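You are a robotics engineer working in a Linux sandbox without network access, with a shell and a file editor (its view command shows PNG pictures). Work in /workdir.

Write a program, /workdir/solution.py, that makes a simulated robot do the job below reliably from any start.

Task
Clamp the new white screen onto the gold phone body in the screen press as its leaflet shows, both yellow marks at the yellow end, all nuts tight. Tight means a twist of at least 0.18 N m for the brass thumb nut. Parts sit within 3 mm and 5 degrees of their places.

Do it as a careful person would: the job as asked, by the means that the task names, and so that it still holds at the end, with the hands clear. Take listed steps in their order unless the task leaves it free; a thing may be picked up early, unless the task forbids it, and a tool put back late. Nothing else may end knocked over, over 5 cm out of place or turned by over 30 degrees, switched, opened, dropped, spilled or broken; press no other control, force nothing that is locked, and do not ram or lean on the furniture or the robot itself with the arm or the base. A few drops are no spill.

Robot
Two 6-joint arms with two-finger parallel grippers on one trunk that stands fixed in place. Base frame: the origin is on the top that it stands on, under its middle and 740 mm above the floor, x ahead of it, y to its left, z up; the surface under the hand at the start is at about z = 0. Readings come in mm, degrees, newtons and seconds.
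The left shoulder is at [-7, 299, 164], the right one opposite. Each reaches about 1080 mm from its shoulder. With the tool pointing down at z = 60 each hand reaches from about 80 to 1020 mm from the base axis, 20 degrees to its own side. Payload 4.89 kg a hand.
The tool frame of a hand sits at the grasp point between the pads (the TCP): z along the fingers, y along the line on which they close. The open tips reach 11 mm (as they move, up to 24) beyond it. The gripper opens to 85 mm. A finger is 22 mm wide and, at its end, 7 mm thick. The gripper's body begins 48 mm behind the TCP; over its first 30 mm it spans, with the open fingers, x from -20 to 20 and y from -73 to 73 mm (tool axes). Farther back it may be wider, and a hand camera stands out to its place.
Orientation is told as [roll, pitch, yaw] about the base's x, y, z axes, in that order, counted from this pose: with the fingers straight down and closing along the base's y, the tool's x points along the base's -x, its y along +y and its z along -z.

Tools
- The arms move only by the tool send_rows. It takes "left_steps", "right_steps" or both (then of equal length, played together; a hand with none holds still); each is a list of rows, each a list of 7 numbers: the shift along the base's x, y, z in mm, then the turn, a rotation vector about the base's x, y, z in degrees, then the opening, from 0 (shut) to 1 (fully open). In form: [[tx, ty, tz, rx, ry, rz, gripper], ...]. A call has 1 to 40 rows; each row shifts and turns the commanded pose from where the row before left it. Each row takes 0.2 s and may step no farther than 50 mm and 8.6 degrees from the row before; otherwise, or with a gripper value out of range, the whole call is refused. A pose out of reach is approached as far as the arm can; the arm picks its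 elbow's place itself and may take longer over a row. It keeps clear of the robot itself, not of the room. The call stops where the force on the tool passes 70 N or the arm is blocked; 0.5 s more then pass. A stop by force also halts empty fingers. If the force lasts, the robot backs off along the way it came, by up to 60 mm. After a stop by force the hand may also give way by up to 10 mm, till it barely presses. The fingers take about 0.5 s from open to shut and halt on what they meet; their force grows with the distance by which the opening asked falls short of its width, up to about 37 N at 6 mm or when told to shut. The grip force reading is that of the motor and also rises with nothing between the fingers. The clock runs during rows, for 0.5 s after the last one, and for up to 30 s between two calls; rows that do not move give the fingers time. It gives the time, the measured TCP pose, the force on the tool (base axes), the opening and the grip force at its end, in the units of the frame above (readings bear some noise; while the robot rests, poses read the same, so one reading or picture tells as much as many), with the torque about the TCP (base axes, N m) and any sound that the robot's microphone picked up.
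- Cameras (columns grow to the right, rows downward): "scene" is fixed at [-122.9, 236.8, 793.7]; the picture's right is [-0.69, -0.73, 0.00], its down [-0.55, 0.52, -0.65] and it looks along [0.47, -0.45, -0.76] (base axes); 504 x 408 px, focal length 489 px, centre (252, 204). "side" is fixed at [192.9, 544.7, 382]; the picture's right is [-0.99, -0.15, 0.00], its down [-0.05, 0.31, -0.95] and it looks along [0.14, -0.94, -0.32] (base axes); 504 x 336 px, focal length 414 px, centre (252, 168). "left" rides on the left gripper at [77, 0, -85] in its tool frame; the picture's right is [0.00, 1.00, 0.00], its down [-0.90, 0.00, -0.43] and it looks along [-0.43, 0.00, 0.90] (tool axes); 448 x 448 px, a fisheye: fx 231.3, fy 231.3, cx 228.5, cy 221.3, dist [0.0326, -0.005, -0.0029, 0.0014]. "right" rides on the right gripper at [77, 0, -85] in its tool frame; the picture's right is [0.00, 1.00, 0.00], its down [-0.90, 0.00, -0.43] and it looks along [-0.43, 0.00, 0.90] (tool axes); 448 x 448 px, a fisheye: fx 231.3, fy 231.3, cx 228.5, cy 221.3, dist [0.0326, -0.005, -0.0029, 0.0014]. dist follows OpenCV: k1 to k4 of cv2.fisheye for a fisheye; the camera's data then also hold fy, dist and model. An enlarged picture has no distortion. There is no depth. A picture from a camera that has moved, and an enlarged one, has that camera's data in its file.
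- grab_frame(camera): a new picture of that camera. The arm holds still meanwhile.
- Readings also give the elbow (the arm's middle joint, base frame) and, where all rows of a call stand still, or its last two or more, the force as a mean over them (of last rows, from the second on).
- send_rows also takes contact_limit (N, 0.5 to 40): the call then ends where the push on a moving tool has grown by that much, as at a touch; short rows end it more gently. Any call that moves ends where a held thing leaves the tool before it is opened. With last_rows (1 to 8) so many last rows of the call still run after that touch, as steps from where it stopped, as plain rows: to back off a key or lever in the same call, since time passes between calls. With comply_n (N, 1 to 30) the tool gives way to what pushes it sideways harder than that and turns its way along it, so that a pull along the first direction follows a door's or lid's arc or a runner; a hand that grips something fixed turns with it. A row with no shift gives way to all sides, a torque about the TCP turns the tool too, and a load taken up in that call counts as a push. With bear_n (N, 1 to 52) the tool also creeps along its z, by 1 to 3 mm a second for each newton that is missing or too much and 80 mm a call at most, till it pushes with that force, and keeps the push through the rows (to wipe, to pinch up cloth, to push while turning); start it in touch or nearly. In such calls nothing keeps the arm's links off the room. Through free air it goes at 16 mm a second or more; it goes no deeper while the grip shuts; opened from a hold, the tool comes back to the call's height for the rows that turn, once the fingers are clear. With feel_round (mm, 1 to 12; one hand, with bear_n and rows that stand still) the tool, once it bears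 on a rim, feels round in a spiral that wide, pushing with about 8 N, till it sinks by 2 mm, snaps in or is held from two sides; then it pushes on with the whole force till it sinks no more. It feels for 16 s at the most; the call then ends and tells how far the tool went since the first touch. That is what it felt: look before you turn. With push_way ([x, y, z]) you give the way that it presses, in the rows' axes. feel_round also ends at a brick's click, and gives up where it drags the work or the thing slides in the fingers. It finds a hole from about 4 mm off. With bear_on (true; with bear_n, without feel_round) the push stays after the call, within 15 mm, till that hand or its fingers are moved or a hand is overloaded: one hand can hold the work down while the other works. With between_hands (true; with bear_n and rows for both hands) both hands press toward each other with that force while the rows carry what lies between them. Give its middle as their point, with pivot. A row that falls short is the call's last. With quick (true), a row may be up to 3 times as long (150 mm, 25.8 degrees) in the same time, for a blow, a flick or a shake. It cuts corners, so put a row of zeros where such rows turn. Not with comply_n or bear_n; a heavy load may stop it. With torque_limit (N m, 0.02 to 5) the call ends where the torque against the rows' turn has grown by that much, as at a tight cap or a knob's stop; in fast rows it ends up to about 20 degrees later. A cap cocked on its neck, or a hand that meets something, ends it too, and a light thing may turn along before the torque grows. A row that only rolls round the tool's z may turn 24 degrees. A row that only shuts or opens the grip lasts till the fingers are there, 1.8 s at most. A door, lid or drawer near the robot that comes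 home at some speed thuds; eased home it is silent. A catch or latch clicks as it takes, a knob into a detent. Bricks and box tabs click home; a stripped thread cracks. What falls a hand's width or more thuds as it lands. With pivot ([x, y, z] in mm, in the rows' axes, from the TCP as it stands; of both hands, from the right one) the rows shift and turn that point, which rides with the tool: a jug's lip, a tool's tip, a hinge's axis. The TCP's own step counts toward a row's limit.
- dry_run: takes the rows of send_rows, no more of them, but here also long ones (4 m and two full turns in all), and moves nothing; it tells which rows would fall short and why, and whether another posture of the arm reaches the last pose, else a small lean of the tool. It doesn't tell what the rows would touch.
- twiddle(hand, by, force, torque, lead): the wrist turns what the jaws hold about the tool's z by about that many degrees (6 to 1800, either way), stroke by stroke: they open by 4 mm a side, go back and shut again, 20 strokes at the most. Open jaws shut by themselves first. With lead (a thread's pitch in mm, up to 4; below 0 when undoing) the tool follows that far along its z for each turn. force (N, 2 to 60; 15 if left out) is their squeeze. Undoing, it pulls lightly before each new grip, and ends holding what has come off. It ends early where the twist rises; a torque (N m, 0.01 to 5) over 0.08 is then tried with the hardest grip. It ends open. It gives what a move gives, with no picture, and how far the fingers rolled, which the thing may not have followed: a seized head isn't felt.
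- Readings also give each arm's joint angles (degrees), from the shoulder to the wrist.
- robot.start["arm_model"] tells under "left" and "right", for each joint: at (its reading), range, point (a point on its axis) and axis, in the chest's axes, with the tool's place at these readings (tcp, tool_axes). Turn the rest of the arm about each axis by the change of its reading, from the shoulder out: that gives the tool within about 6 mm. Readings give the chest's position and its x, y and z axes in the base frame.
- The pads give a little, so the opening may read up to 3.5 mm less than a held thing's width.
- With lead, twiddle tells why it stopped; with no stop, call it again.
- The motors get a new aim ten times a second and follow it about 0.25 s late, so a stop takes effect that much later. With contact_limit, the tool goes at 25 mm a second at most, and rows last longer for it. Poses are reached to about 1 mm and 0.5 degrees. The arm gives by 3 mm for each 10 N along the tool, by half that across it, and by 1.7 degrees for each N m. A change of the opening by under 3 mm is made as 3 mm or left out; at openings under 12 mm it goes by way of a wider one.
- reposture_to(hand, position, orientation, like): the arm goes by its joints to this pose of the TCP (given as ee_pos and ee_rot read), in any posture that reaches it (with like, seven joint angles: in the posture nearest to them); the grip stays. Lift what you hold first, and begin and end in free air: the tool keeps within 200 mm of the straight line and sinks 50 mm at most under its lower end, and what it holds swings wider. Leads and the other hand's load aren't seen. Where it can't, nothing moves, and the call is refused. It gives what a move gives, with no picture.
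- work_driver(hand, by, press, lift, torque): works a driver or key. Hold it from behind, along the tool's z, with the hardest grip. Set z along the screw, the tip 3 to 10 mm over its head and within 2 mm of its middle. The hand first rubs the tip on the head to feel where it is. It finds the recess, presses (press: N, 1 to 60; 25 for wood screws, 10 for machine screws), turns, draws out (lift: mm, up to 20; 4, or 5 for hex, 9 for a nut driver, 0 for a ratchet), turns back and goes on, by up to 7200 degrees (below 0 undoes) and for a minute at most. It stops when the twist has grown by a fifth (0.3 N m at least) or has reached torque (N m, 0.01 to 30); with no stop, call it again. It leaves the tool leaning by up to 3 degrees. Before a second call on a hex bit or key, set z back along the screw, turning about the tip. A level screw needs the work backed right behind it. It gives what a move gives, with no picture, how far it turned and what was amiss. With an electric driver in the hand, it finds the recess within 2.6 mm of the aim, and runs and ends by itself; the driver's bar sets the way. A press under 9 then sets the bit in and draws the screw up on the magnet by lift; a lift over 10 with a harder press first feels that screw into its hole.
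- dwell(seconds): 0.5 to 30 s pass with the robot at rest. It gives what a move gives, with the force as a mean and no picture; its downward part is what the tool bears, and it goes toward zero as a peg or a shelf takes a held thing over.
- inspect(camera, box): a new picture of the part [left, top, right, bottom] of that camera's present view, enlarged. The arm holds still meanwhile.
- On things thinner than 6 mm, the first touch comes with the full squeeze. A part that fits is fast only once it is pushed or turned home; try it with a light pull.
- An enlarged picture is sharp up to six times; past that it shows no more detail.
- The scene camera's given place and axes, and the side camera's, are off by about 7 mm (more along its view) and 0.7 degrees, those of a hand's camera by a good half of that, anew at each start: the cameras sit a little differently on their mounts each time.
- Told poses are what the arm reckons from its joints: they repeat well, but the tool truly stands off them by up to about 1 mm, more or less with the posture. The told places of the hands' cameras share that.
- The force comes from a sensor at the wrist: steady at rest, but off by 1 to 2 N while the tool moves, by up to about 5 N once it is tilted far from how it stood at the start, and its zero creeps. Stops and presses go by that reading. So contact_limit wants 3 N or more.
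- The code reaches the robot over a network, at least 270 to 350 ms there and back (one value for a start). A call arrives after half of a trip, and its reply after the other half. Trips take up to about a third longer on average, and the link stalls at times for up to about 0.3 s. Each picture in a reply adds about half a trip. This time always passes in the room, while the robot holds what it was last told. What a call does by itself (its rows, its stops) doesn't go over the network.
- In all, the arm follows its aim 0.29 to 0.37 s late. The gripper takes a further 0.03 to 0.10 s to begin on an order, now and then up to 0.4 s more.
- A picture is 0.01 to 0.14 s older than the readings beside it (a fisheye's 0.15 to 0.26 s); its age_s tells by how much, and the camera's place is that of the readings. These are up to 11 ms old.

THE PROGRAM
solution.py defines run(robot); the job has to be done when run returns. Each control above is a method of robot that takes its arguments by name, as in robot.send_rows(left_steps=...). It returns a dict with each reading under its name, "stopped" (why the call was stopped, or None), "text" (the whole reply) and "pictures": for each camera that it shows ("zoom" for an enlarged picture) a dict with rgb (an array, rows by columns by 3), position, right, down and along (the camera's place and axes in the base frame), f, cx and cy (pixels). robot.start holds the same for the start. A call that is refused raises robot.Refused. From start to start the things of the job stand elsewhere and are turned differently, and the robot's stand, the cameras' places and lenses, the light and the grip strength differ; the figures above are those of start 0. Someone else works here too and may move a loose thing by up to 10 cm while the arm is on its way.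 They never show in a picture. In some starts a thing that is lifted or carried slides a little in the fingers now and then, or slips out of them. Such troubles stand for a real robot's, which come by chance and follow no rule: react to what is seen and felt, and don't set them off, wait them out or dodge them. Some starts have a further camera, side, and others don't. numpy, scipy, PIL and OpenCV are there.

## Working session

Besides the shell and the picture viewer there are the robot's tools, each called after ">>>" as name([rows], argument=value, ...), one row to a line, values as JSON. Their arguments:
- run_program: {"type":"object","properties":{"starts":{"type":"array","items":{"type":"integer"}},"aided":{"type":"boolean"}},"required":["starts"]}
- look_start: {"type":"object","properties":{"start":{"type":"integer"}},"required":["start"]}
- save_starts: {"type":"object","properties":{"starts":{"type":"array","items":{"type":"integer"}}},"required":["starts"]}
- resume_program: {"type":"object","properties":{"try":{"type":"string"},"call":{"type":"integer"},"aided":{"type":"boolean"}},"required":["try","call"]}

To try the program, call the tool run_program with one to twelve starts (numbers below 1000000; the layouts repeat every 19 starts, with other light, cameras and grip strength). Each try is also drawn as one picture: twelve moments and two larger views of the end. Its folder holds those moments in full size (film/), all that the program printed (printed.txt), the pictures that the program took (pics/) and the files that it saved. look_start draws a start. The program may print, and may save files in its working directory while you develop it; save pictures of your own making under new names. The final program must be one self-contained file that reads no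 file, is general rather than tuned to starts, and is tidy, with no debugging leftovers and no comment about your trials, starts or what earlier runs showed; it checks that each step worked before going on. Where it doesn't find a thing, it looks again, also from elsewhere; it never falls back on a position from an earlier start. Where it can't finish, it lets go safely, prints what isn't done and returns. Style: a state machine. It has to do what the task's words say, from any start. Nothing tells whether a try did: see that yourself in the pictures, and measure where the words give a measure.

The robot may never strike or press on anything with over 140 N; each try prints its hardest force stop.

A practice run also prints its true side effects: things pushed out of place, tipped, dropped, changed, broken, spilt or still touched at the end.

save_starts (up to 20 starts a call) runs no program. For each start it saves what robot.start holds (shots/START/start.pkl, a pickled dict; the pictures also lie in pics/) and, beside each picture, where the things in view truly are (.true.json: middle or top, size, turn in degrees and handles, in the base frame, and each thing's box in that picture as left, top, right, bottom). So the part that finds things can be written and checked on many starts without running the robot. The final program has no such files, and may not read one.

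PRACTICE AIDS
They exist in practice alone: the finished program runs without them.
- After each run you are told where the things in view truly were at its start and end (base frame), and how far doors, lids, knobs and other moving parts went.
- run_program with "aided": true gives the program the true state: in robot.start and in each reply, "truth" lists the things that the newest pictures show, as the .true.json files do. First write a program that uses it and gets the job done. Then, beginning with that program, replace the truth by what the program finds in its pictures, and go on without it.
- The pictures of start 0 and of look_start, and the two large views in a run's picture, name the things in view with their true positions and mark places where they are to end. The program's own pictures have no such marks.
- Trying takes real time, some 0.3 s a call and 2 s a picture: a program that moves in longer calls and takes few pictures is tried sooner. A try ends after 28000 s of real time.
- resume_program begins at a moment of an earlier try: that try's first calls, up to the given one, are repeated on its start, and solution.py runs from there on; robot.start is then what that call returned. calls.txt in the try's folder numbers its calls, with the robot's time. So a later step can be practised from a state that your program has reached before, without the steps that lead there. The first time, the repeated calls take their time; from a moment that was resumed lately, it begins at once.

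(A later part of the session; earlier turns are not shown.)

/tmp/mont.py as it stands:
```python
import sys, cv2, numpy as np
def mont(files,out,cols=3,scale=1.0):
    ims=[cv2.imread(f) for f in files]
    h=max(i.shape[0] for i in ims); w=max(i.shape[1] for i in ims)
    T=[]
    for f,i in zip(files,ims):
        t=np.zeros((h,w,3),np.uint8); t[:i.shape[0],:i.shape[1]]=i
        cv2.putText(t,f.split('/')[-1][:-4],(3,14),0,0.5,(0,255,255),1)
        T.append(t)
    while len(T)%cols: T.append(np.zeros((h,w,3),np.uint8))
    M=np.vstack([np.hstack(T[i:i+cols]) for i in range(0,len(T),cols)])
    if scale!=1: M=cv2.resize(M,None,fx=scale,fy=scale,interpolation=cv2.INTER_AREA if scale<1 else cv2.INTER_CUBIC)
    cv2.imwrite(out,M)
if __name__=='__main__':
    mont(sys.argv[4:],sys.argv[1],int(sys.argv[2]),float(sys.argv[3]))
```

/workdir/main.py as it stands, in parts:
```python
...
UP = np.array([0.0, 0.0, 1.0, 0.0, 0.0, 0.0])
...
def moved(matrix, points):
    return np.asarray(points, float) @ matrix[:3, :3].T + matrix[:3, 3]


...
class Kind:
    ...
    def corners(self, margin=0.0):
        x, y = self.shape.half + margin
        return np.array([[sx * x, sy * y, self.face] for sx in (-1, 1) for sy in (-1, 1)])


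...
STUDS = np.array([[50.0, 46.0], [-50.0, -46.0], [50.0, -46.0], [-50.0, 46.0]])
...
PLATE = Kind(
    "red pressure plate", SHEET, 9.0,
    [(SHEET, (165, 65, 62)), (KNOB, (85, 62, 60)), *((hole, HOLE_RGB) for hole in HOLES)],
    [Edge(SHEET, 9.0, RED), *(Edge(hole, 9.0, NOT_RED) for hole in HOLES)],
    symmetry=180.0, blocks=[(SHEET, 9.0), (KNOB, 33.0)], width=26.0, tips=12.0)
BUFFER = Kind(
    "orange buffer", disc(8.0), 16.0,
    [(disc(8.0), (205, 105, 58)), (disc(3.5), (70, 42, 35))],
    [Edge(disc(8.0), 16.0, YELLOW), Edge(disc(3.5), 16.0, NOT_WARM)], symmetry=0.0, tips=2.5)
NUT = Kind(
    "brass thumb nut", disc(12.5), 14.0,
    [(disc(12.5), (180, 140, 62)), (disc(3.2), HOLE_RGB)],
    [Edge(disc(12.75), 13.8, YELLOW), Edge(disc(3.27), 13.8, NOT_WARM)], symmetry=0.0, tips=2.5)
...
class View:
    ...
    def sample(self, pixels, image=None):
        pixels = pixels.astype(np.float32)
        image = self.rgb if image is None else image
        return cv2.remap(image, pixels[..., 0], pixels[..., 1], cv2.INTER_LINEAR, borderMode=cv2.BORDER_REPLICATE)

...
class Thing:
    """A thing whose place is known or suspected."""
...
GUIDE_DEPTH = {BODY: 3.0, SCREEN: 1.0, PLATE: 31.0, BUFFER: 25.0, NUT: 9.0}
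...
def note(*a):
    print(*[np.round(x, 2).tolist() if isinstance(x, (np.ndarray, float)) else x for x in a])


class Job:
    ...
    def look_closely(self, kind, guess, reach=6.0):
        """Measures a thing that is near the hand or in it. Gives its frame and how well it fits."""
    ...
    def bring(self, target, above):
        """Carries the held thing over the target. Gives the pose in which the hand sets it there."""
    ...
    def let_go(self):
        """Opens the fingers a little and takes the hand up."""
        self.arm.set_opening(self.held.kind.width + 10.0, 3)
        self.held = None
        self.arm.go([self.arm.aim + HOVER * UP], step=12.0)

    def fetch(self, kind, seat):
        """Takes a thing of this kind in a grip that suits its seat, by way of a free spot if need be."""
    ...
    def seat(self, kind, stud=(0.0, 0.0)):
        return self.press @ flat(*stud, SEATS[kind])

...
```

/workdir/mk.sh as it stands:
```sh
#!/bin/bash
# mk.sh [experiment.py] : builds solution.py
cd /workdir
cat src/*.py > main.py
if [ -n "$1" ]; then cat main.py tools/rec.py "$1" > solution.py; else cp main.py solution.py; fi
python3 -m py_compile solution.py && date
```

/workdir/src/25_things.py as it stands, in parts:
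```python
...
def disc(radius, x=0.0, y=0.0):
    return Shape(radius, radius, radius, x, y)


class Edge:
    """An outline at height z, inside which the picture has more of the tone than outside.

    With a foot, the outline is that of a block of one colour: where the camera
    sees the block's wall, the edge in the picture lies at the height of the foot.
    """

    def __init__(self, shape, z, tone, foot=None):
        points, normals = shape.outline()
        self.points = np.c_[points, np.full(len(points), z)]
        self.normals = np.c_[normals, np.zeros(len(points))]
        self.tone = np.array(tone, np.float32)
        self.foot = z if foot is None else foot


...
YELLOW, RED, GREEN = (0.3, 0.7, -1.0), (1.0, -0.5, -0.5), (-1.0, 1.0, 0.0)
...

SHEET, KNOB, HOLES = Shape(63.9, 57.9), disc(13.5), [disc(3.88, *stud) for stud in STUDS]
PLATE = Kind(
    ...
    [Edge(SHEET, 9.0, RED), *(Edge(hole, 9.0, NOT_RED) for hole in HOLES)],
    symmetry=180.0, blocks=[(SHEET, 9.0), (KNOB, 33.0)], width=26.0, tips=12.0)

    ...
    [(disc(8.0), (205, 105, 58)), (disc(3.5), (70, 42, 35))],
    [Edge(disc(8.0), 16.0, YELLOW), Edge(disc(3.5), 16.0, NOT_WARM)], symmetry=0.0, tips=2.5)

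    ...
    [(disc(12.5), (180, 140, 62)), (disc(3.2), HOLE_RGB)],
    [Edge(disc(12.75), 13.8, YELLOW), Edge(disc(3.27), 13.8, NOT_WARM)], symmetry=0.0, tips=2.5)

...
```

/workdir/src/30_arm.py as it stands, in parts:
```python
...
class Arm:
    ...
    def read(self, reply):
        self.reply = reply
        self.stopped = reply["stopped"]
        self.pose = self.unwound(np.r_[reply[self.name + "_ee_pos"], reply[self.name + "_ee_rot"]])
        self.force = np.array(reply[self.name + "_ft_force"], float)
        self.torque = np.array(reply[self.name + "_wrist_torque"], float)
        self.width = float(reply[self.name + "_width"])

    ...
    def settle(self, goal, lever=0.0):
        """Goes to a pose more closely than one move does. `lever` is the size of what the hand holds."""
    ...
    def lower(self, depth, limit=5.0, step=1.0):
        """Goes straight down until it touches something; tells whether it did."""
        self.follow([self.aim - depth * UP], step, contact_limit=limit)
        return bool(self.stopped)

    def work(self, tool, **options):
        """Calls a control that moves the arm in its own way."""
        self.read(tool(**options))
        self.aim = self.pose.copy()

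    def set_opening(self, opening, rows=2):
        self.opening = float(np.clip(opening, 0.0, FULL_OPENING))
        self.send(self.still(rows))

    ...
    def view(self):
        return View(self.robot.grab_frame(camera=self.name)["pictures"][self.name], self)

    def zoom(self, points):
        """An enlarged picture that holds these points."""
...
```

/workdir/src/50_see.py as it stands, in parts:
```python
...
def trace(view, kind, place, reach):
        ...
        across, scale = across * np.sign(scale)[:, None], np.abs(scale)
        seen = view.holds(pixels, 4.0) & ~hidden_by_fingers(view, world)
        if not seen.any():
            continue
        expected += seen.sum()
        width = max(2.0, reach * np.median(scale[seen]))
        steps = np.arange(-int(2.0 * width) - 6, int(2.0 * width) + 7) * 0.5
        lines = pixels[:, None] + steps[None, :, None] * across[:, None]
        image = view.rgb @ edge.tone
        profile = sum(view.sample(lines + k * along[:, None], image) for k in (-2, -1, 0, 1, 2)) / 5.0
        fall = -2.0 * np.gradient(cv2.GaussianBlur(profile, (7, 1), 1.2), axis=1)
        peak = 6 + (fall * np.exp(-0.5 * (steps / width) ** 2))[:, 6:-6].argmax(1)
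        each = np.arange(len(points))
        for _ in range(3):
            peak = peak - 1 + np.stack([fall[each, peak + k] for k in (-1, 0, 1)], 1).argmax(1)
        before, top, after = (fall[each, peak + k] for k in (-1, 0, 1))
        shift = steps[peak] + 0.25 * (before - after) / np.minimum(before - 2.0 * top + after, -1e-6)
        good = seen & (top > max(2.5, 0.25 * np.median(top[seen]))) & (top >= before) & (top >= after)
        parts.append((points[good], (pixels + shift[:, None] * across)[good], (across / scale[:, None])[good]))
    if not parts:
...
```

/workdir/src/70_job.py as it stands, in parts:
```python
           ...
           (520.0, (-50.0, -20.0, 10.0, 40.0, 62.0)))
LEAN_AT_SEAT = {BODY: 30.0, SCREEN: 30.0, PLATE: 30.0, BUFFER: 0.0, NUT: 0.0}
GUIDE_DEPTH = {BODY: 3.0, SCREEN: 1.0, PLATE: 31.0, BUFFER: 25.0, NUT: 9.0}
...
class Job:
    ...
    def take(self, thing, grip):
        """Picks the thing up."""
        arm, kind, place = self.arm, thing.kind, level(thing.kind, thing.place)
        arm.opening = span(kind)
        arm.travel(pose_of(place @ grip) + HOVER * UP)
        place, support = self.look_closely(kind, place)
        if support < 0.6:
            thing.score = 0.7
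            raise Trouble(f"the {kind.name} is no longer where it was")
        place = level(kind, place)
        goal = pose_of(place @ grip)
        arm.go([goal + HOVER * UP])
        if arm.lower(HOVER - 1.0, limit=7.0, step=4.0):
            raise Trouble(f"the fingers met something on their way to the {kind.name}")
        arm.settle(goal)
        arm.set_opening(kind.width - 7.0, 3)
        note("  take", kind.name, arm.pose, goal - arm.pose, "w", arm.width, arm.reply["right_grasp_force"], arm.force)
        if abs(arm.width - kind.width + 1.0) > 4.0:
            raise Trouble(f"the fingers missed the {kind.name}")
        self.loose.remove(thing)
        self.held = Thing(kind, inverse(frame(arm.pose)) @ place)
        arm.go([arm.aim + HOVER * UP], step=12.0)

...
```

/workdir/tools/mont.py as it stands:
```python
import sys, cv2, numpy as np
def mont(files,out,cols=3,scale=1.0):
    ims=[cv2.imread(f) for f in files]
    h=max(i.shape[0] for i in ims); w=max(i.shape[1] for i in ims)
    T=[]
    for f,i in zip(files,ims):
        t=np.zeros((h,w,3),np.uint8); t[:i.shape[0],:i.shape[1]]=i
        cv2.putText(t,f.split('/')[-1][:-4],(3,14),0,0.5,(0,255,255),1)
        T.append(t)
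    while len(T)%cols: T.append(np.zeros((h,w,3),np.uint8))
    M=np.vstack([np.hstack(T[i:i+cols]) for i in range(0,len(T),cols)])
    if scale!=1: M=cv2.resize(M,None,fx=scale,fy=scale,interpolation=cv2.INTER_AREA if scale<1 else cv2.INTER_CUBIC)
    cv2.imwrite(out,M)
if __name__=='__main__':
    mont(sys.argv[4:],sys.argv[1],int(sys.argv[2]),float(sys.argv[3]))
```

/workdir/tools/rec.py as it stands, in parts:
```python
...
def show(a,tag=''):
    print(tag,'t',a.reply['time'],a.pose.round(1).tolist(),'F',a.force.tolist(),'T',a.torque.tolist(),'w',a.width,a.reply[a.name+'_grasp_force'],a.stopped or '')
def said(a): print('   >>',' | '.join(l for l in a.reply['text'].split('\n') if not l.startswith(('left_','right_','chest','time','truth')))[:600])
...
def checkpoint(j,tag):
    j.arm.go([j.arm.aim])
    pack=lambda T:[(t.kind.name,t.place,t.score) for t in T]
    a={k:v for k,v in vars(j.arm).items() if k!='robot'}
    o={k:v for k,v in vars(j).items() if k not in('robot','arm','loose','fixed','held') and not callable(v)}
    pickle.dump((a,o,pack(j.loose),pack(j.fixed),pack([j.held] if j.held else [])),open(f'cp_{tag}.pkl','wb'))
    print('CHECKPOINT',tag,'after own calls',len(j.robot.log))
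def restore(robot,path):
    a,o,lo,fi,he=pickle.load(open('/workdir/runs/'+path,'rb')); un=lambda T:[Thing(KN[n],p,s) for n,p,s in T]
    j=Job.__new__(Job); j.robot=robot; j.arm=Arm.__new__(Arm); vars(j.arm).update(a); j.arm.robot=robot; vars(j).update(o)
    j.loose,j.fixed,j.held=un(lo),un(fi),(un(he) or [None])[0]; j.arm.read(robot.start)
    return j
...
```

>>> run_program(starts=[0], aided=true)

```text
start 0: the program ran to its end; ended at 180 s after 97 calls; force stops 0; side effects: none; picture: runs/011_start0/film.png
truly, at the start (base frame, mm): gold phone body middle [184.0, -25.0, 4.0], turned 69.0 degrees; new white screen middle [262.0, -216.0, 15.0], turned -102.0 degrees; red pressure plate middle [445.0, -241.0, 17.0], turned -3.0 degrees; orange buffer middle [113.0, -260.0, 8.0], turned 50.0 degrees; orange buffer middle [301.0, -443.0, 8.0], turned -139.0 degrees; orange buffer middle [499.0, -448.0, 8.0], turned -133.0 degrees; orange buffer middle [198.0, -284.0, 8.0], turned -59.0 degrees; brass thumb nut middle [275.0, -348.0, 7.0], turned 87.0 degrees; brass thumb nut middle [371.0, -421.0, 7.0], turned 67.0 degrees; brass thumb nut middle [348.0, -336.0, 7.0], turned 21.0 degrees; brass thumb nut middle [427.0, -385.0, 7.0], turned -118.0 degrees; screen press leaflet middle [619.0, -195.0, 133.0], turned -90.0 degrees; folded orange t-shirt middle [270.0, -712.0, 29.0], turned -89.0 degrees; folded orange t-shirt middle [277.0, -709.0, 9.0], turned -91.0 degrees; rear housing middle [356.0, 220.0, 14.0], turned -90.0 degrees; bar phone leaflet middle [620.0, 365.0, 133.0], turned -90.0 degrees
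truly, at the end (base frame, mm): gold phone body middle [356.0, -39.0, 18.0], turned -90.0 degrees; new white screen middle [356.0, -39.0, 22.0], turned -90.0 degrees; red pressure plate middle [445.0, -241.0, 17.0], turned -3.0 degrees; orange buffer middle [113.0, -260.0, 8.0], turned 50.0 degrees; orange buffer middle [301.0, -443.0, 8.0], turned -139.0 degrees; orange buffer middle [499.0, -448.0, 8.0], turned -133.0 degrees; orange buffer middle [198.0, -284.0, 8.0], turned -59.0 degrees; brass thumb nut middle [275.0, -348.0, 7.0], turned 87.0 degrees; brass thumb nut middle [371.0, -421.0, 7.0], turned 67.0 degrees; brass thumb nut middle [348.0, -336.0, 7.0], turned 21.0 degrees; brass thumb nut middle [427.0, -385.0, 7.0], turned -118.0 degrees; screen rest middle [262.0, -216.0, 7.0], turned -102.0 degrees; rear housing middle [356.0, 220.0, 14.0], turned -90.0 degrees; screen press leaflet middle [619.0, -195.0, 133.0], turned -90.0 degrees; bar phone leaflet middle [620.0, 365.0, 133.0], turned -90.0 degrees; steel inner frame middle [416.0, 345.0, 4.0], turned -90.0 degrees
0]
seen brass thumb nut 0.63 [651.18, -150.95, 25.0]
seen new white screen 0.61 [698.76, -349.99, -95.0]
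seen gold phone body 0.61 [130.87, -1027.47, 115.0]
press [358.22, -33.78, 0.0, 0.0, 0.0, 1.0] [356.6, -40.13, 0.0, 0.0, 0.0, 0.06] 1.0 [-2.62, -2.65, 6.78, 0.3, 0.28, 0.01]
cpu 18.833578326999998
CHECKPOINT prep after own calls 28
examine gold phone body 0.91 [184.03, -24.8, -0.76, 0.18, -0.57, 159.15] 0.78
  look gold phone body [-0.75, -0.4, 1.32, 0.07, 0.02, 0.06] 1.0
  take gold phone body [185.1, -24.5, 22.9, -0.1, -0.2, 158.8] [-0.17, -0.18, 0.12, 0.1, 0.2, 0.41] w 58.0 36.1 [-0.4, 0.6, 0.0]
  look gold phone body [0.06, -0.35, -0.09, 0.06, 0.04, -0.1] 1.0
  bring w 58.0 [-0.4, -0.1, -1.0]
CHECKPOINT body after own calls 48
settled [-0.02, 0.18, 3.97, 0.06, 0.14, 0.15]
lowered [0.08, 0.58, 0.37, 0.06, 0.14, 0.15]
 t 116.0 [356.5, -39.4, 36.8, -0.1, -0.1, -0.1] F [0.4, 0.1, -0.1] T [0.0, 0.06, 0.0] w 58.0 35.9 stopped in row 11 (right hand): the force on the tool changed by as much as was asked; the commanded pose now lies on the row's line, as far along as the tool got
   >> right joints allow a turn about the tool's z of: [130.0, -210.0] | stopped in row 11 (right hand): the force on the tool changed by as much as was asked; the commanded pose now lies on the row's line, as far along as the tool got
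  look gold phone body [0.17, 0.45, 0.57, 0.09, 0.21, 0.14] 1.0
examine new white screen 0.93 [261.61, -215.87, 15.23, -3.07, 0.07, -12.49] 0.7
  look new white screen [1.5, -0.27, -2.45, 0.09, -0.08, 0.04] 1.0
  take new white screen [262.9, -216.4, 33.5, 0.1, -0.1, -12.9] [0.15, 0.1, 0.03, -0.1, 0.1, 0.45] w 55.2 36.3 [-0.4, 0.3, 0.4]
  look new white screen [0.1, -0.16, 0.39, -1.14, -0.13, -0.07] 1.0
  bring w 55.2 [-0.1, -0.4, 0.3]
CHECKPOINT screen after own calls 81
settled [0.18, 0.31, 2.07, -0.14, 0.16, -0.08]
lowered [0.38, 0.41, 1.57, -0.14, 0.16, 0.02]
 t 174.1 [356.8, -40.1, 41.9, 1.1, 0.2, -0.3] F [0.0, 0.4, -0.8] T [-0.05, 0.01, 0.01] w 55.2 35.5 stopped in row 3 (right hand): the force on the tool changed by as much as was asked; the commanded pose now lies on the row's line, as far along as the tool got
   >> right joints allow a turn about the tool's z of: [140.0, -210.0] | stopped in row 3 (right hand): the force on the tool changed by as much as was asked; the commanded pose now lies on the row's line, as far along as the tool got
  look new white screen [0.4, 0.52, -0.11, 0.02, -0.09, -0.25] 1.0
CHECKPOINT both after own calls 97
```

```bash
cd /workdir && python3 tools/mont.py pics/m.png 4 1 $(ls runs/011_start0/pics/*zoom.png | tail -10 | sed -n '1p;3,5p;7,10p'); grep -c . runs/011_start0/calls.txt; head -40 runs/011_start0/printed.txt | cut -c1-100
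```

```text
97
seen new white screen 0.93 [263.39, -213.39, -14.0]
seen gold phone body 0.91 [182.87, -18.62, 160.0]
seen brass thumb nut 0.89 [373.64, -420.18, -15.0]
seen brass thumb nut 0.88 [349.55, -334.63, 25.0]
seen red pressure plate 0.88 [449.71, -238.27, 85.0]
seen brass thumb nut 0.88 [431.37, -384.4, -15.0]
seen brass thumb nut 0.87 [277.41, -346.75, 25.0]
seen orange buffer 0.86 [305.2, -443.77, -15.0]
seen orange buffer 0.86 [502.69, -448.55, -15.0]
seen orange buffer 0.8 [200.68, -281.58, 25.0]
seen orange buffer 0.78 [114.68, -256.07, 58.0]
seen brass thumb nut 0.74 [303.75, -443.38, -15.0]
seen brass thumb nut 0.73 [503.08, -447.1, -15.0]
seen brass thumb nut 0.71 [115.42, -258.44, 25.0]
seen brass thumb nut 0.71 [200.17, -285.18, -15.0]
seen new white screen 0.7 [193.93, -29.29, 163.0]
seen new white screen 0.66 [-11.54, 20.32, 94.0]
seen new white screen 0.65 [600.18, -782.15, 39.0]
seen new white screen 0.65 [130.01, -1058.76, 175.0]
seen gold phone body 0.65 [250.78, -213.76, 166.0]
seen gold phone body 0.63 [574.28, -757.09, 165.0]
seen brass thumb nut 0.63 [651.18, -150.95, 25.0]
seen new white screen 0.61 [698.76, -349.99, -95.0]
seen gold phone body 0.61 [130.87, -1027.47, 115.0]
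press [358.22, -33.78, 0.0, 0.0, 0.0, 1.0] [356.6, -40.13, 0.0, 0.0, 0.0, 0.06] 1.0 [-2.62, -2.65, 6
cpu 18.833578326999998
CHECKPOINT prep after own calls 28
examine gold phone body 0.91 [184.03, -24.8, -0.76, 0.18, -0.57, 159.15] 0.78
  look gold phone body [-0.75, -0.4, 1.32, 0.07, 0.02, 0.06] 1.0
  take gold phone body [185.1, -24.5, 22.9, -0.1, -0.2, 158.8] [-0.17, -0.18, 0.12, 0.1, 0.2, 0.41] 
  look gold phone body [0.06, -0.35, -0.09, 0.06, 0.04, -0.1] 1.0
  bring w 58.0 [-0.4, -0.1, -1.0]
CHECKPOINT body after own calls 48
settled [-0.02, 0.18, 3.97, 0.06, 0.14, 0.15]
lowered [0.08, 0.58, 0.37, 0.06, 0.14, 0.15]
 t 116.0 [356.5, -39.4, 36.8, -0.1, -0.1, -0.1] F [0.4, 0.1, -0.1] T [0.0, 0.06, 0.0] w 58.0 35.9 st
   >> right joints allow a turn about the tool's z of: [130.0, -210.0] | stopped in row 11 (right ha
  look gold phone body [0.17, 0.45, 0.57, 0.09, 0.21, 0.14] 1.0
examine new white screen 0.93 [261.61, -215.87, 15.23, -3.07, 0.07, -12.49] 0.7
  look new white screen [1.5, -0.27, -2.45, 0.09, -0.08, 0.04] 1.0
```

View /workdir/pics/m.png

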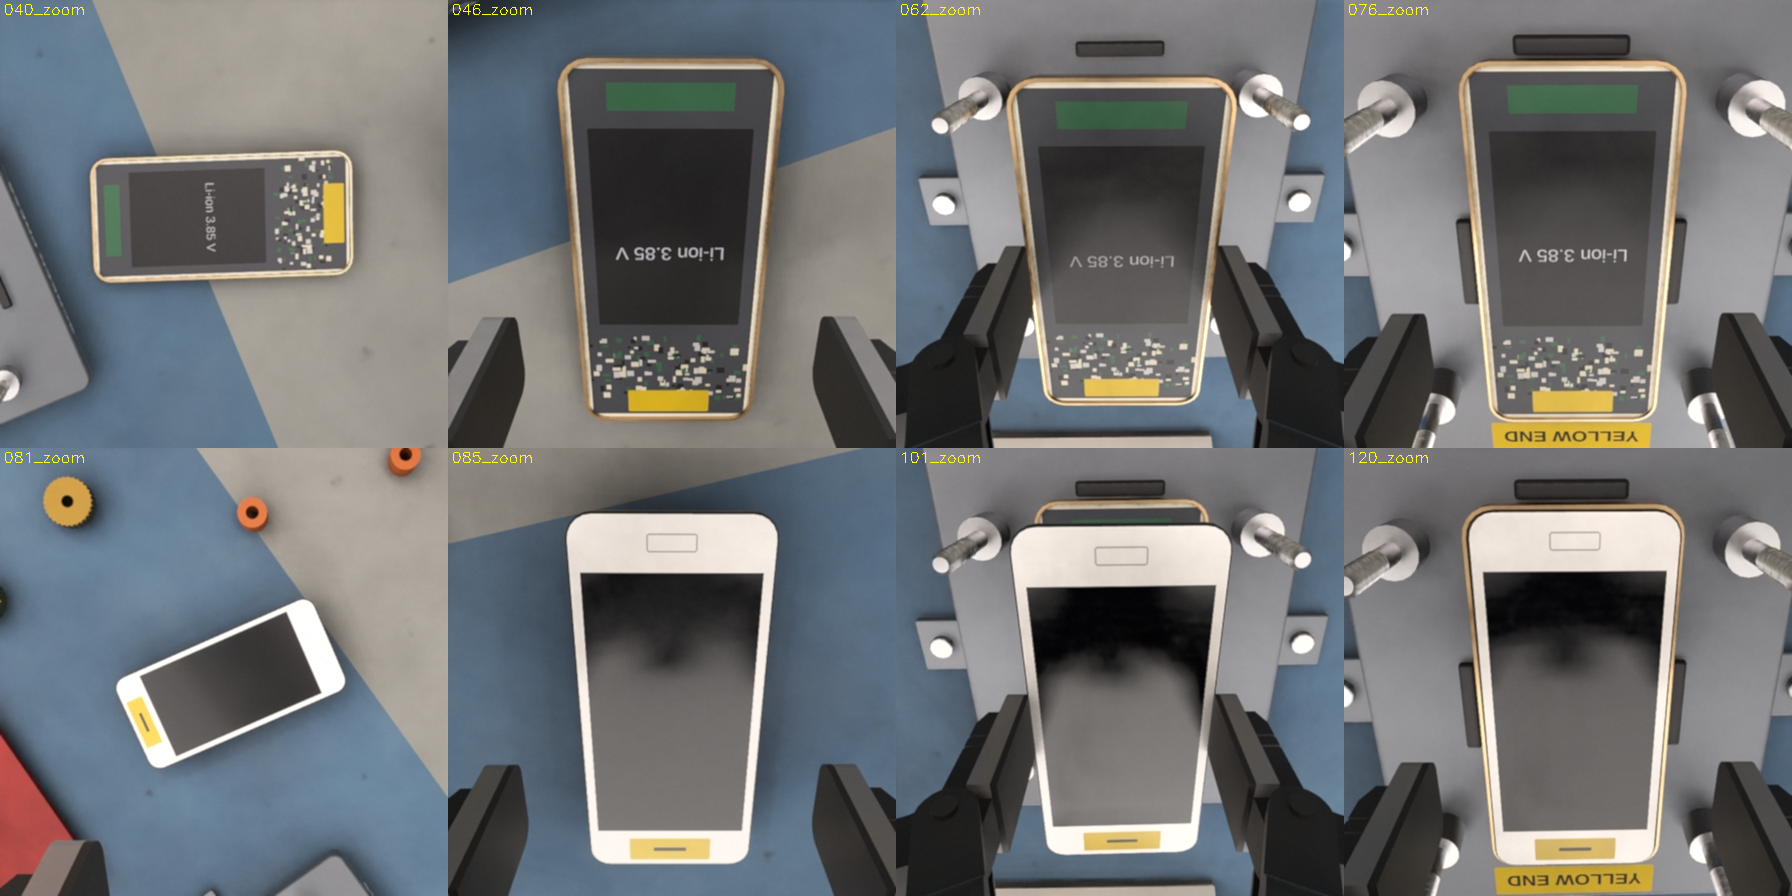

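```bash
cd /workdir && cat > /tmp/e.py <<'E'
def exp(robot):
    j=restore(robot,'011_start0/cp_both.pkl'); a=j.arm
    for kind,stud in [(PLATE,(0,0))]+[(BUFFER,s) for s in STUDS]:
        for k in range(3):
            try: target=j.fetch(kind,j.seat(kind,stud)); break
            except Trouble as e: print('TROUBLE',e)
        goal=j.bring(target,GUIDE_DEPTH[kind]+15)
        a.settle(goal+(GUIDE_DEPTH[kind]+1.2)*UP,kind.radius); note('settled',a.pose-goal)
        a.lower(GUIDE_DEPTH[kind]+3.2,5.0,1.5); note('lowered',a.pose-goal); show(a)
        j.let_go()
        j.look_closely(kind,target)
    checkpoint(j,'buf')
    kind=NUT
    target=j.fetch(kind,j.seat(kind,STUDS[0]))
    goal=j.bring(target,GUIDE_DEPTH[kind]+15)
    checkpoint(j,'nut')
    a.settle(goal+(GUIDE_DEPTH[kind]+1.2)*UP,kind.radius); note('settled',a.pose-goal)
    a.lower(GUIDE_DEPTH[kind]+3.2,5.0,.5); note('lowered',a.pose-goal); show(a)
    a.work(robot.twiddle,hand='right',by=360,lead=1.0,torque=0.06); note(a.pose-goal); show(a); said(a)
    a.zoom(moved(target,kind.corners(20)))
E
./mk.sh /tmp/e.py
```

```text
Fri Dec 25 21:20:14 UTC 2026
```

>>> resume_program(try="011_start0", call=97, aided=true)

```text
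start 0: the program ran to its end; ended at 354 s after 98 calls; force stops 0; side effects: press buffer2 is still touched; picture: runs/012_start0/film.png
truly, at the start (base frame, mm): gold phone body middle [184.0, -25.0, 4.0], turned 69.0 degrees; new white screen middle [262.0, -216.0, 15.0], turned -102.0 degrees; red pressure plate middle [445.0, -241.0, 17.0], turned -3.0 degrees; orange buffer middle [113.0, -260.0, 8.0], turned 50.0 degrees; orange buffer middle [301.0, -443.0, 8.0], turned -139.0 degrees; orange buffer middle [499.0, -448.0, 8.0], turned -133.0 degrees; orange buffer middle [198.0, -284.0, 8.0], turned -59.0 degrees; brass thumb nut middle [275.0, -348.0, 7.0], turned 87.0 degrees; brass thumb nut middle [371.0, -421.0, 7.0], turned 67.0 degrees; brass thumb nut middle [348.0, -336.0, 7.0], turned 21.0 degrees; brass thumb nut middle [427.0, -385.0, 7.0], turned -118.0 degrees; screen press leaflet middle [619.0, -195.0, 133.0], turned -90.0 degrees; folded orange t-shirt middle [270.0, -712.0, 29.0], turned -89.0 degrees; folded orange t-shirt middle [277.0, -709.0, 9.0], turned -91.0 degrees; rear housing middle [356.0, 220.0, 14.0], turned -90.0 degrees; bar phone leaflet middle [620.0, 365.0, 133.0], turned -90.0 degrees
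truly, at the end (base frame, mm): gold phone body middle [356.0, -39.0, 18.0], turned -90.0 degrees; new white screen middle [356.0, -39.0, 22.0], turned -90.0 degrees; red pressure plate middle [356.0, -39.0, 40.0], turned 90.0 degrees; orange buffer middle [113.0, -260.0, 8.0], turned 50.0 degrees; orange buffer middle [406.0, 7.0, 40.0], turned -64.0 degrees; orange buffer middle [305.0, -86.0, 81.0], turned -86.0 degrees; orange buffer middle [198.0, -284.0, 8.0], turned -59.0 degrees; brass thumb nut middle [275.0, -348.0, 7.0], turned 87.0 degrees; brass thumb nut middle [371.0, -421.0, 7.0], turned 67.0 degrees; brass thumb nut middle [348.0, -336.0, 7.0], turned 21.0 degrees; brass thumb nut middle [427.0, -385.0, 7.0], turned -118.0 degrees; screen rest middle [262.0, -216.0, 7.0], turned -102.0 degrees; rear housing middle [356.0, 220.0, 14.0], turned -90.0 degrees; screen press leaflet middle [619.0, -195.0, 133.0], turned -90.0 degrees; bar phone leaflet middle [620.0, 365.0, 133.0], turned -90.0 degrees; number keypad middle [416.0, 505.0, 3.0], turned -90.0 degrees
s asked; the commanded pose now lies on the row's line, as far along as the tool got
  look red pressure plate [-0.58, -0.63, -0.02, -0.31, 0.02, 0.01] 0.83
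examine orange buffer 0.86 [301.39, -442.36, 1.17, 0.0, 0.0, -15.0] 0.98
  look orange buffer [0.18, -0.35, -0.53, 0.39, 0.15, -0.0] 1.0
       [-0.0, -0.33, 0.0, 0.0, 0.0, -0.0] 1.0
  take orange buffer [301.6, -443.6, 28.5, 0.3, 7.8, -45.0] [-0.16, 0.77, 0.66, -0.3, 0.2, -0.0] w 16.1 24.3 [-1.0, 0.1, -0.2]
  look orange buffer [-0.03, -0.43, -0.76, 0.57, 0.41, -0.0] 0.8
       [-0.38, -0.35, -0.0, -0.0, 0.0, -0.0] 0.8
  bring w 16.1 [0.1, -1.5, 0.3]
  staged [0.8, -0.17, 1.27, 0.4, 0.1, 0.2] stopped in row 6 (right hand): the force on the tool changed by as much as was asked; the commanded pose now lies on the row's line, as far along as the tool got
  look orange buffer [0.74, -0.61, 0.24, 0.3, 0.3, 0.0] 0.99
       [0.95, -0.77, 0.0, 0.0, 0.0, 0.0] 0.99
  take orange buffer [218.4, -124.2, 27.0, 0.0, -0.3, 32.0] [-0.0, 0.47, -0.3, 0.0, 0.3, -0.0] w 16.1 25.6 [-0.2, 0.4, 0.1]
  look orange buffer [-0.44, -0.36, 0.24, 0.43, 0.62, -0.0] 0.75
       [-0.12, -0.56, -0.0, 0.0, 0.0, -0.0] 0.75
  bring w 16.1 [-0.9, -0.8, -0.4]
settled [-0.01, -0.33, 26.3, -0.2, -0.1, 0.04]
lowered [-0.11, 0.67, 0.3, -0.2, -0.1, 0.04]
 t 319.4 [406.0, 6.5, 59.3, -0.2, -0.4, 30.1] F [-0.9, 0.3, 0.9] T [-0.01, -0.13, 0.01] w 16.1 26.0 stopped in row 20 (right hand): the force on the tool changed by as much as was asked; the commanded pose now lies on the row's line, as far along as the tool got
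  look orange buffer [0.42, 0.38, 0.75, 0.57, -0.26, 0.0] 0.87
       [0.78, 0.01, 0.0, 0.0, 0.0, 0.0] 0.87
examine orange buffer 0.86 [498.7, -447.84, -0.37, 0.0, 0.0, -15.0] 0.96
  look orange buffer [0.25, -0.81, 0.38, 0.13, 0.26, -0.0] 0.99
       [0.55, -0.84, 0.0, 0.0, 0.0, -0.0] 0.99
  take orange buffer [499.2, -448.9, 26.6, 0.0, 0.2, -15.1] [-0.19, 0.1, -0.27, 0.0, -0.2, 0.1] w 15.2 37.2 [-0.5, -1.2, -0.1]
  look orange buffer [-0.53, -0.22, 0.55, -0.44, -0.17, 0.0] 0.41
       [-0.12, -0.1, 0.0, -0.0, 0.0, 0.0] 0.41
  bring w 15.2 [-0.8, -0.5, 0.0]
Traceback (most recent call last):
  File "solution.py", line 923, in run
    try: exp(r)
         ~~~^^^
  File "solution.py", line 932, in exp
    goal=j.bring(target,GUIDE_DEPTH[kind]+15)
  File "solution.py", line 843, in bring
    raise Trouble(f"the {held.kind.name} is not in the hand as it should be")
<run_path>.Trouble: the orange buffer is not in the hand as it should be
```

```bash
cd /workdir && head -14 runs/012_start0/printed.txt | cut -c1-200; python3 tools/mont.py pics/m.png 4 1 $(ls runs/012_start0/pics/*zoom.png | tail -16 | sed -n '1,3p;7p;9,11p;15,16p')
```

```text
examine red pressure plate 0.88 [444.78, -241.08, 0.5, -0.08, -0.31, 86.98] 0.87
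  look red pressure plate [-0.44, -0.14, -0.61, -0.01, -0.11, 0.04] 1.0
  take red pressure plate [445.1, -241.8, 36.0, 0.1, -0.3, -3.0] [-0.22, 0.2, -0.28, -0.1, 0.3, 0.02] w 27.9 30.0 [0.2, 0.9, 0.5]
  look red pressure plate [-0.36, -0.25, -0.31, -0.04, -0.36, -0.03] 0.91
  bring w 27.9 [-0.5, -0.6, -2.2]
settled [0.1, 0.22, 32.29, -0.24, -0.34, 0.03]
lowered [0.7, 0.12, 0.09, -0.04, -0.34, -0.07]
 t 224.5 [356.9, -40.0, 59.5, -0.3, -0.6, 90.0] F [-0.8, 0.2, -3.0] T [-0.04, -0.1, 0.01] w 27.9 29.9 stopped in row 24 (right hand): the force on the tool changed by as much as was asked; the command
  look red pressure plate [-0.58, -0.63, -0.02, -0.31, 0.02, 0.01] 0.83
examine orange buffer 0.86 [301.39, -442.36, 1.17, 0.0, 0.0, -15.0] 0.98
  look orange buffer [0.18, -0.35, -0.53, 0.39, 0.15, -0.0] 1.0
       [-0.0, -0.33, 0.0, 0.0, 0.0, -0.0] 1.0
  take orange buffer [301.6, -443.6, 28.5, 0.3, 7.8, -45.0] [-0.16, 0.77, 0.66, -0.3, 0.2, -0.0] w 16.1 24.3 [-1.0, 0.1, -0.2]
  look orange buffer [-0.03, -0.43, -0.76, 0.57, 0.41, -0.0] 0.8
```

View /workdir/pics/m.png

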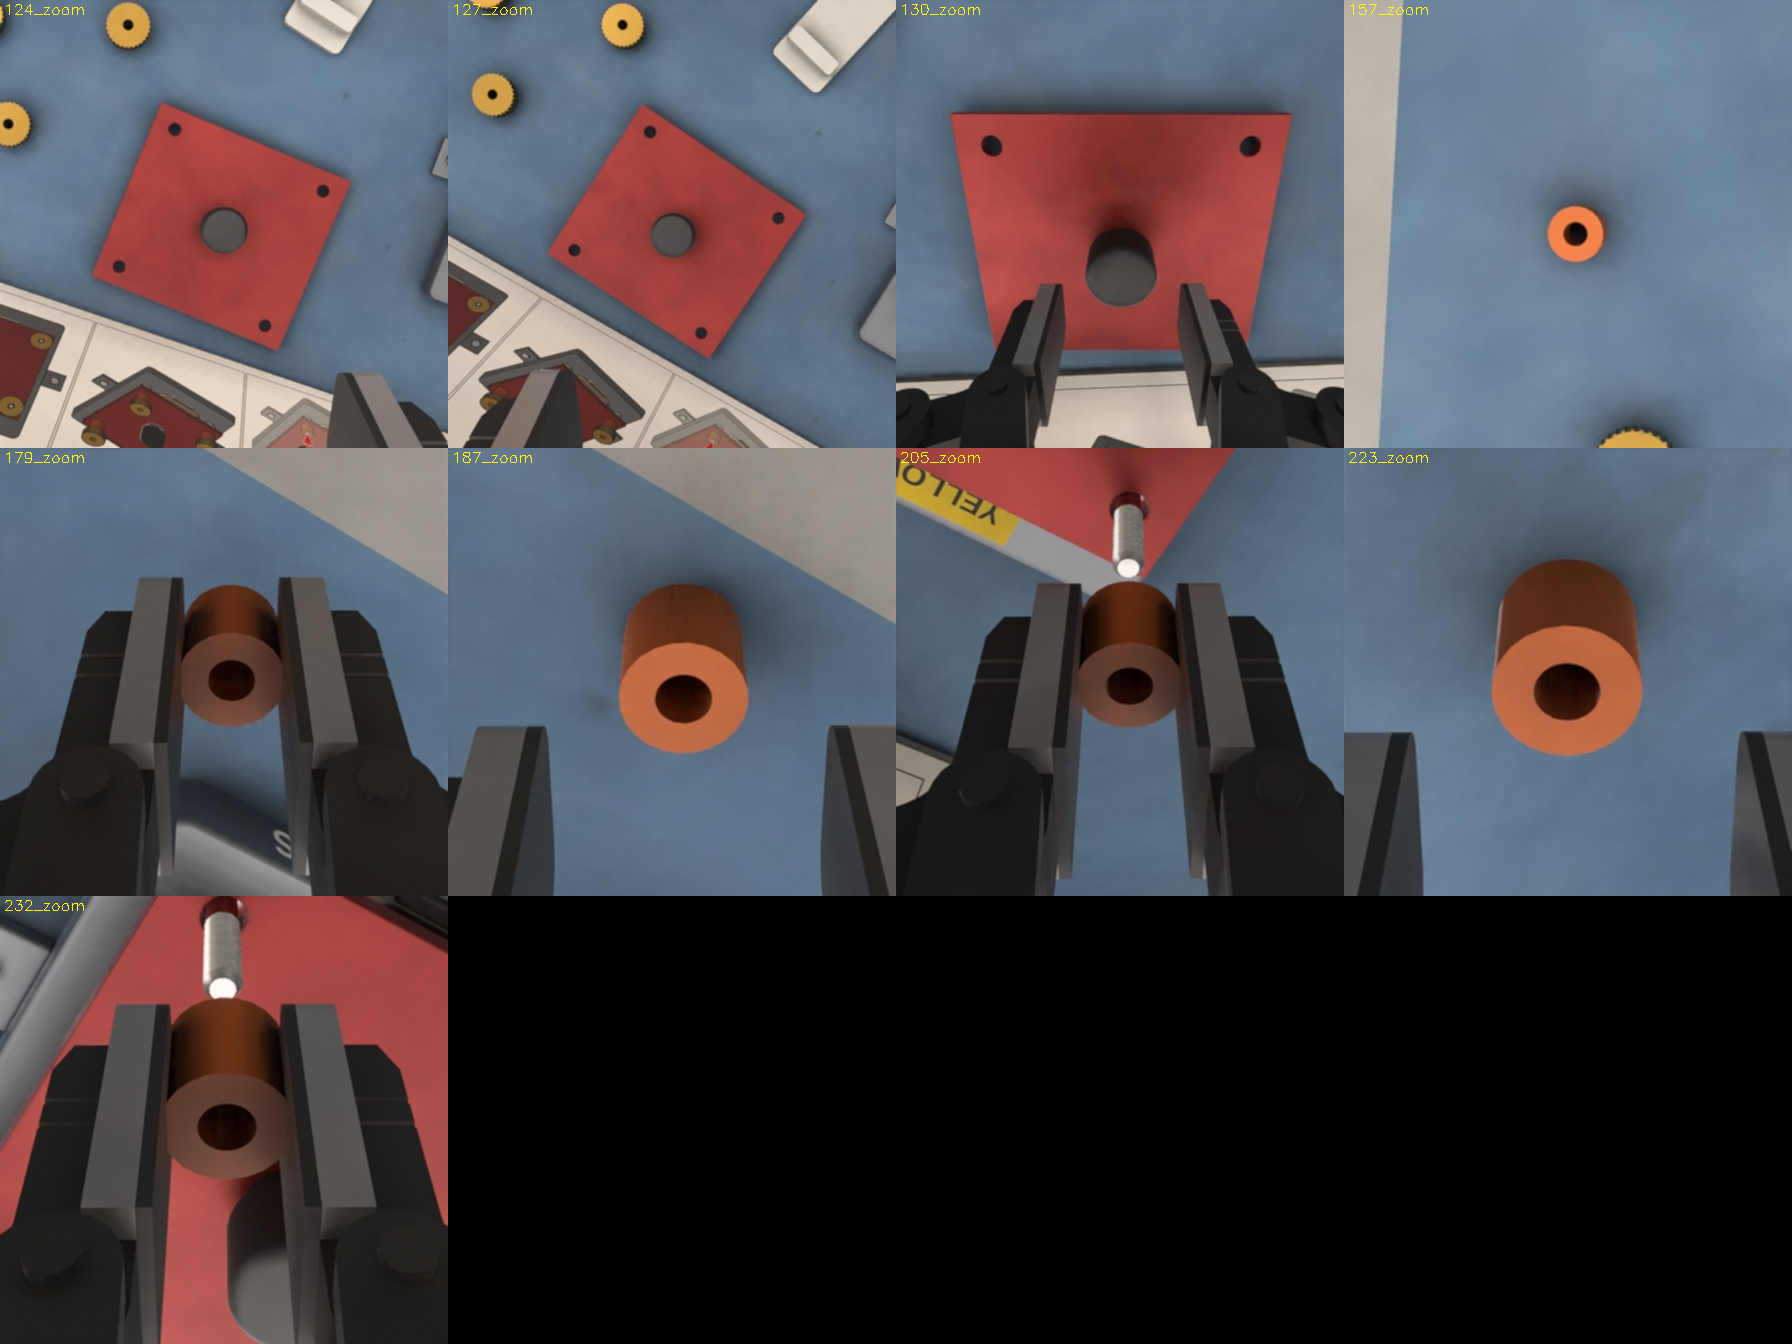

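```bash
cd /workdir && python3 - <<'E'
s=open('src/25_things.py').read()
s=s.replace('''    """An outline at height z, inside which the picture has more of the tone than outside.
''','''    """An outline at height z, inside which the picture has more of the tone than outside (None: another colour).
''')
s=s.replace("self.tone = np.array(tone, np.float32)","self.tone = tone")
s=s.replace("Edge(disc(8.0), 16.0, YELLOW)","Edge(disc(8.0), 16.0, None)").replace("Edge(disc(12.75), 13.8, YELLOW)","Edge(disc(12.75), 13.8, None)")
s=s.replace("disc(13.5)","disc(14.0)").replace("width=26.0","width=28.0")
open('src/25_things.py','w').write(s)
s=open('src/50_see.py').read()
s=s.replace("""        image = view.rgb @ edge.tone
        profile = sum(view.sample(lines + k * along[:, None], image) for k in (-2, -1, 0, 1, 2)) / 5.0
        fall = -2.0 * np.gradient(cv2.GaussianBlur(profile, (7, 1), 1.2), axis=1)
""","""        profile = sum(view.sample(lines + k * along[:, None]) for k in (-2, -1, 0, 1, 2)) / 5.0
        fall = -2.0 * np.gradient(cv2.GaussianBlur(profile, (7, 1), 1.2), axis=1)
        fall = fall @ edge.tone if edge.tone else 0.7 * np.linalg.norm(fall, axis=-1)
""")
open('src/50_see.py','w').write(s)
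s=open('src/70_job.py').read()
s=s.replace("PLATE: 30.0, BUFFER: 0.0","PLATE: 30.0, BUFFER: 30.0")
s=s.replace("arm.set_opening(kind.width - 7.0, 3)","arm.set_opening(max(kind.width - 6.0, 12.5), 3)").replace("if abs(arm.width - kind.width + 1.0) > 4.0:","if not arm.opening + 1.5 < arm.width < kind.width + 3.0:")
open('src/70_job.py','w').write(s)
E
cat > /tmp/e.py <<'E'
def exp(robot):
    j=restore(robot,'011_start0/cp_both.pkl'); a=j.arm
    for kind,stud in [(PLATE,(0,0))]+[(BUFFER,s) for s in STUDS]:
        for k in range(3):
            try: target=j.fetch(kind,j.seat(kind,stud)); break
            except Trouble as e: print('TROUBLE',e)
        goal=j.bring(target,GUIDE_DEPTH[kind]+15)
        a.settle(goal+(GUIDE_DEPTH[kind]+1.2)*UP,kind.radius); note('settled',a.pose-goal)
        a.lower(GUIDE_DEPTH[kind]+3.2,5.0,1.5); note('lowered',a.pose-goal)
        j.let_go()
        j.look_closely(kind,target); j.fixed.append(Thing(kind,target))
    checkpoint(j,'buf')
    kind=NUT
    target=j.fetch(kind,j.seat(kind,STUDS[0]))
    goal=j.bring(target,GUIDE_DEPTH[kind]+15)
    checkpoint(j,'nut')
    a.settle(goal+(GUIDE_DEPTH[kind]+1.2)*UP,kind.radius); note('settled',a.pose-goal)
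    a.lower(GUIDE_DEPTH[kind]+3.2,5.0,.5); note('lowered',a.pose-goal); show(a)
    a.work(robot.twiddle,hand='right',by=360,lead=1.0,torque=0.06); note(a.pose-goal); show(a); said(a)
    a.zoom(moved(target,kind.corners(20)))
E
./mk.sh /tmp/e.py
```

```text
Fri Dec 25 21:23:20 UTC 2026
```

>>> resume_program(try="011_start0", call=97, aided=true)

```text
start 0: the program ran to its end; ended at 479 s after 152 calls; force stops 0; side effects: none; picture: runs/013_start0/film.png
truly, at the start (base frame, mm): gold phone body middle [184.0, -25.0, 4.0], turned 69.0 degrees; new white screen middle [262.0, -216.0, 15.0], turned -102.0 degrees; red pressure plate middle [445.0, -241.0, 17.0], turned -3.0 degrees; orange buffer middle [113.0, -260.0, 8.0], turned 50.0 degrees; orange buffer middle [301.0, -443.0, 8.0], turned -139.0 degrees; orange buffer middle [499.0, -448.0, 8.0], turned -133.0 degrees; orange buffer middle [198.0, -284.0, 8.0], turned -59.0 degrees; brass thumb nut middle [275.0, -348.0, 7.0], turned 87.0 degrees; brass thumb nut middle [371.0, -421.0, 7.0], turned 67.0 degrees; brass thumb nut middle [348.0, -336.0, 7.0], turned 21.0 degrees; brass thumb nut middle [427.0, -385.0, 7.0], turned -118.0 degrees; screen press leaflet middle [619.0, -195.0, 133.0], turned -90.0 degrees; folded orange t-shirt middle [270.0, -712.0, 29.0], turned -89.0 degrees; folded orange t-shirt middle [277.0, -709.0, 9.0], turned -91.0 degrees; rear housing middle [356.0, 220.0, 14.0], turned -90.0 degrees; bar phone leaflet middle [620.0, 365.0, 133.0], turned -90.0 degrees
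truly, at the end (base frame, mm): gold phone body middle [356.0, -39.0, 18.0], turned -90.0 degrees; new white screen middle [356.0, -39.0, 22.0], turned -90.0 degrees; red pressure plate middle [355.0, -39.0, 40.0], turned 90.0 degrees; orange buffer middle [306.0, 7.0, 40.0], turned 37.0 degrees; orange buffer middle [406.0, 7.0, 40.0], turned -64.0 degrees; orange buffer middle [306.0, -86.0, 40.0], turned -86.0 degrees; orange buffer middle [406.0, -86.0, 40.0], turned -52.0 degrees; brass thumb nut middle [275.0, -348.0, 7.0], turned 87.0 degrees; brass thumb nut middle [406.0, 6.0, 60.0], turned 131.0 degrees; brass thumb nut middle [348.0, -336.0, 7.0], turned 21.0 degrees; brass thumb nut middle [427.0, -385.0, 7.0], turned -118.0 degrees; rear housing middle [356.0, 220.0, 14.0], turned -90.0 degrees; screen rest middle [262.0, -216.0, 7.0], turned -102.0 degrees; screen press leaflet middle [619.0, -195.0, 133.0], turned -90.0 degrees; steel inner frame middle [416.0, 345.0, 4.0], turned -90.0 degrees; bar phone leaflet middle [620.0, 365.0, 133.0], turned -90.0 degrees
1, 0.1, 0.04]
  look orange buffer [-0.22, -0.07, 0.42, 0.15, -0.02, -0.0] 0.88
       [0.02, -0.11, 0.0, 0.0, 0.0, 0.0] 0.88
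examine orange buffer 0.8 [197.65, -284.0, 1.87, 0.0, 0.0, 25.0] 0.59
  look orange buffer [0.15, -0.18, -1.48, 0.11, 0.08, -0.0] 1.0
       [-0.36, -0.22, 0.0, 0.0, 0.0, 0.0] 1.0
  take orange buffer [197.9, -284.4, 30.4, 0.1, 15.1, 25.1] [-0.05, 0.24, 0.19, -0.1, -0.1, -0.1] w 16.1 17.5 [-0.6, -0.8, 0.5]
  look orange buffer [0.36, -0.34, -1.44, -0.18, 0.34, 0.0] 1.0
       [-0.21, -0.3, 0.0, -0.0, 0.0, 0.0] 0.98
  bring w 16.1 [-0.3, -0.4, -0.3]
settled [-0.15, 0.21, 26.17, 0.1, -0.2, 0.24]
lowered [-0.15, 0.01, 25.57, 0.1, -0.2, 0.24]
  look orange buffer [-0.17, 0.12, 0.86, -0.05, -0.25, 0.0] 0.89
       [0.02, 0.14, 0.0, 0.0, 0.0, 0.0] 0.92
examine orange buffer 0.78 [112.79, -259.88, 1.67, 0.0, 0.0, 58.0] 1.0
  look orange buffer [-0.13, -0.28, -1.55, 0.28, 0.35, 0.0] 1.0
       [-0.43, -0.38, -0.0, 0.0, 0.0, 0.0] 1.0
  take orange buffer [113.2, -259.6, 30.5, -0.1, 22.2, 57.9] [0.16, -0.08, 0.23, 0.1, -0.2, 0.1] w 15.5 17.3 [-0.3, -1.2, 1.4]
  look orange buffer [-0.01, -0.0, -0.86, -0.05, 0.78, -0.0] 0.91
       [-0.08, 0.01, 0.0, -0.0, 0.0, -0.0] 0.91
  bring w 15.5 [0.4, -0.6, 1.5]
settled [0.29, -0.03, 26.57, -0.0, 0.5, -0.06]
lowered [-0.21, 0.47, 1.67, -0.0, 0.4, -0.06]
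  look orange buffer [0.18, 0.71, 0.71, 0.31, 0.26, 0.0] 0.92
       [0.43, 0.63, 0.0, 0.0, 0.0, -0.0] 0.92
CHECKPOINT buf after own calls 121
examine brass thumb nut 0.89 [371.14, -420.41, 1.69, 0.0, 0.0, -15.0] 0.98
  look brass thumb nut [0.5, -0.5, -1.17, 0.08, -0.03, -0.0] 0.96
       [-0.17, -0.27, 0.0, 0.0, 0.0, -0.0] 0.99
  take brass thumb nut [370.8, -420.7, 28.0, -0.1, 0.0, -29.6] [0.11, 0.07, 0.09, 0.1, 0.0, -0.4] w 25.1 31.8 [-0.7, -0.5, 0.4]
  look brass thumb nut [0.3, -0.27, -1.55, 0.71, -0.28, -0.0] 1.0
       [-1.12, 0.02, 0.0, 0.0, 0.0, -0.0] 0.89
  bring w 25.1 [-0.1, 0.3, 0.6]
CHECKPOINT nut after own calls 146
settled [0.04, 0.23, 10.49, 0.0, 0.2, 0.24]
lowered [-0.46, -0.37, 7.89, -0.1, 0.3, 0.24]
 t 448.4 [406.9, 6.2, 82.2, -0.2, 0.3, 30.7] F [-2.3, -1.2, 1.5] T [-0.21, -0.11, 0.03] w 25.1 31.6 stopped in row 5 (right hand): the force on the tool changed by as much as was asked; the commanded pose now lies on the row's line, as far along as the tool got
[-0.46, -0.37, 6.59, -0.5, 0.1, -0.46]
 t 478.3 [406.9, 6.2, 80.9, -0.6, 0.1, 30.0] F [-0.2, -0.6, 0.5] T [0.09, -0.02, 0.01] w 38.1 0.1 
   >> fingers rolled: 360.0 | strokes: 4
```

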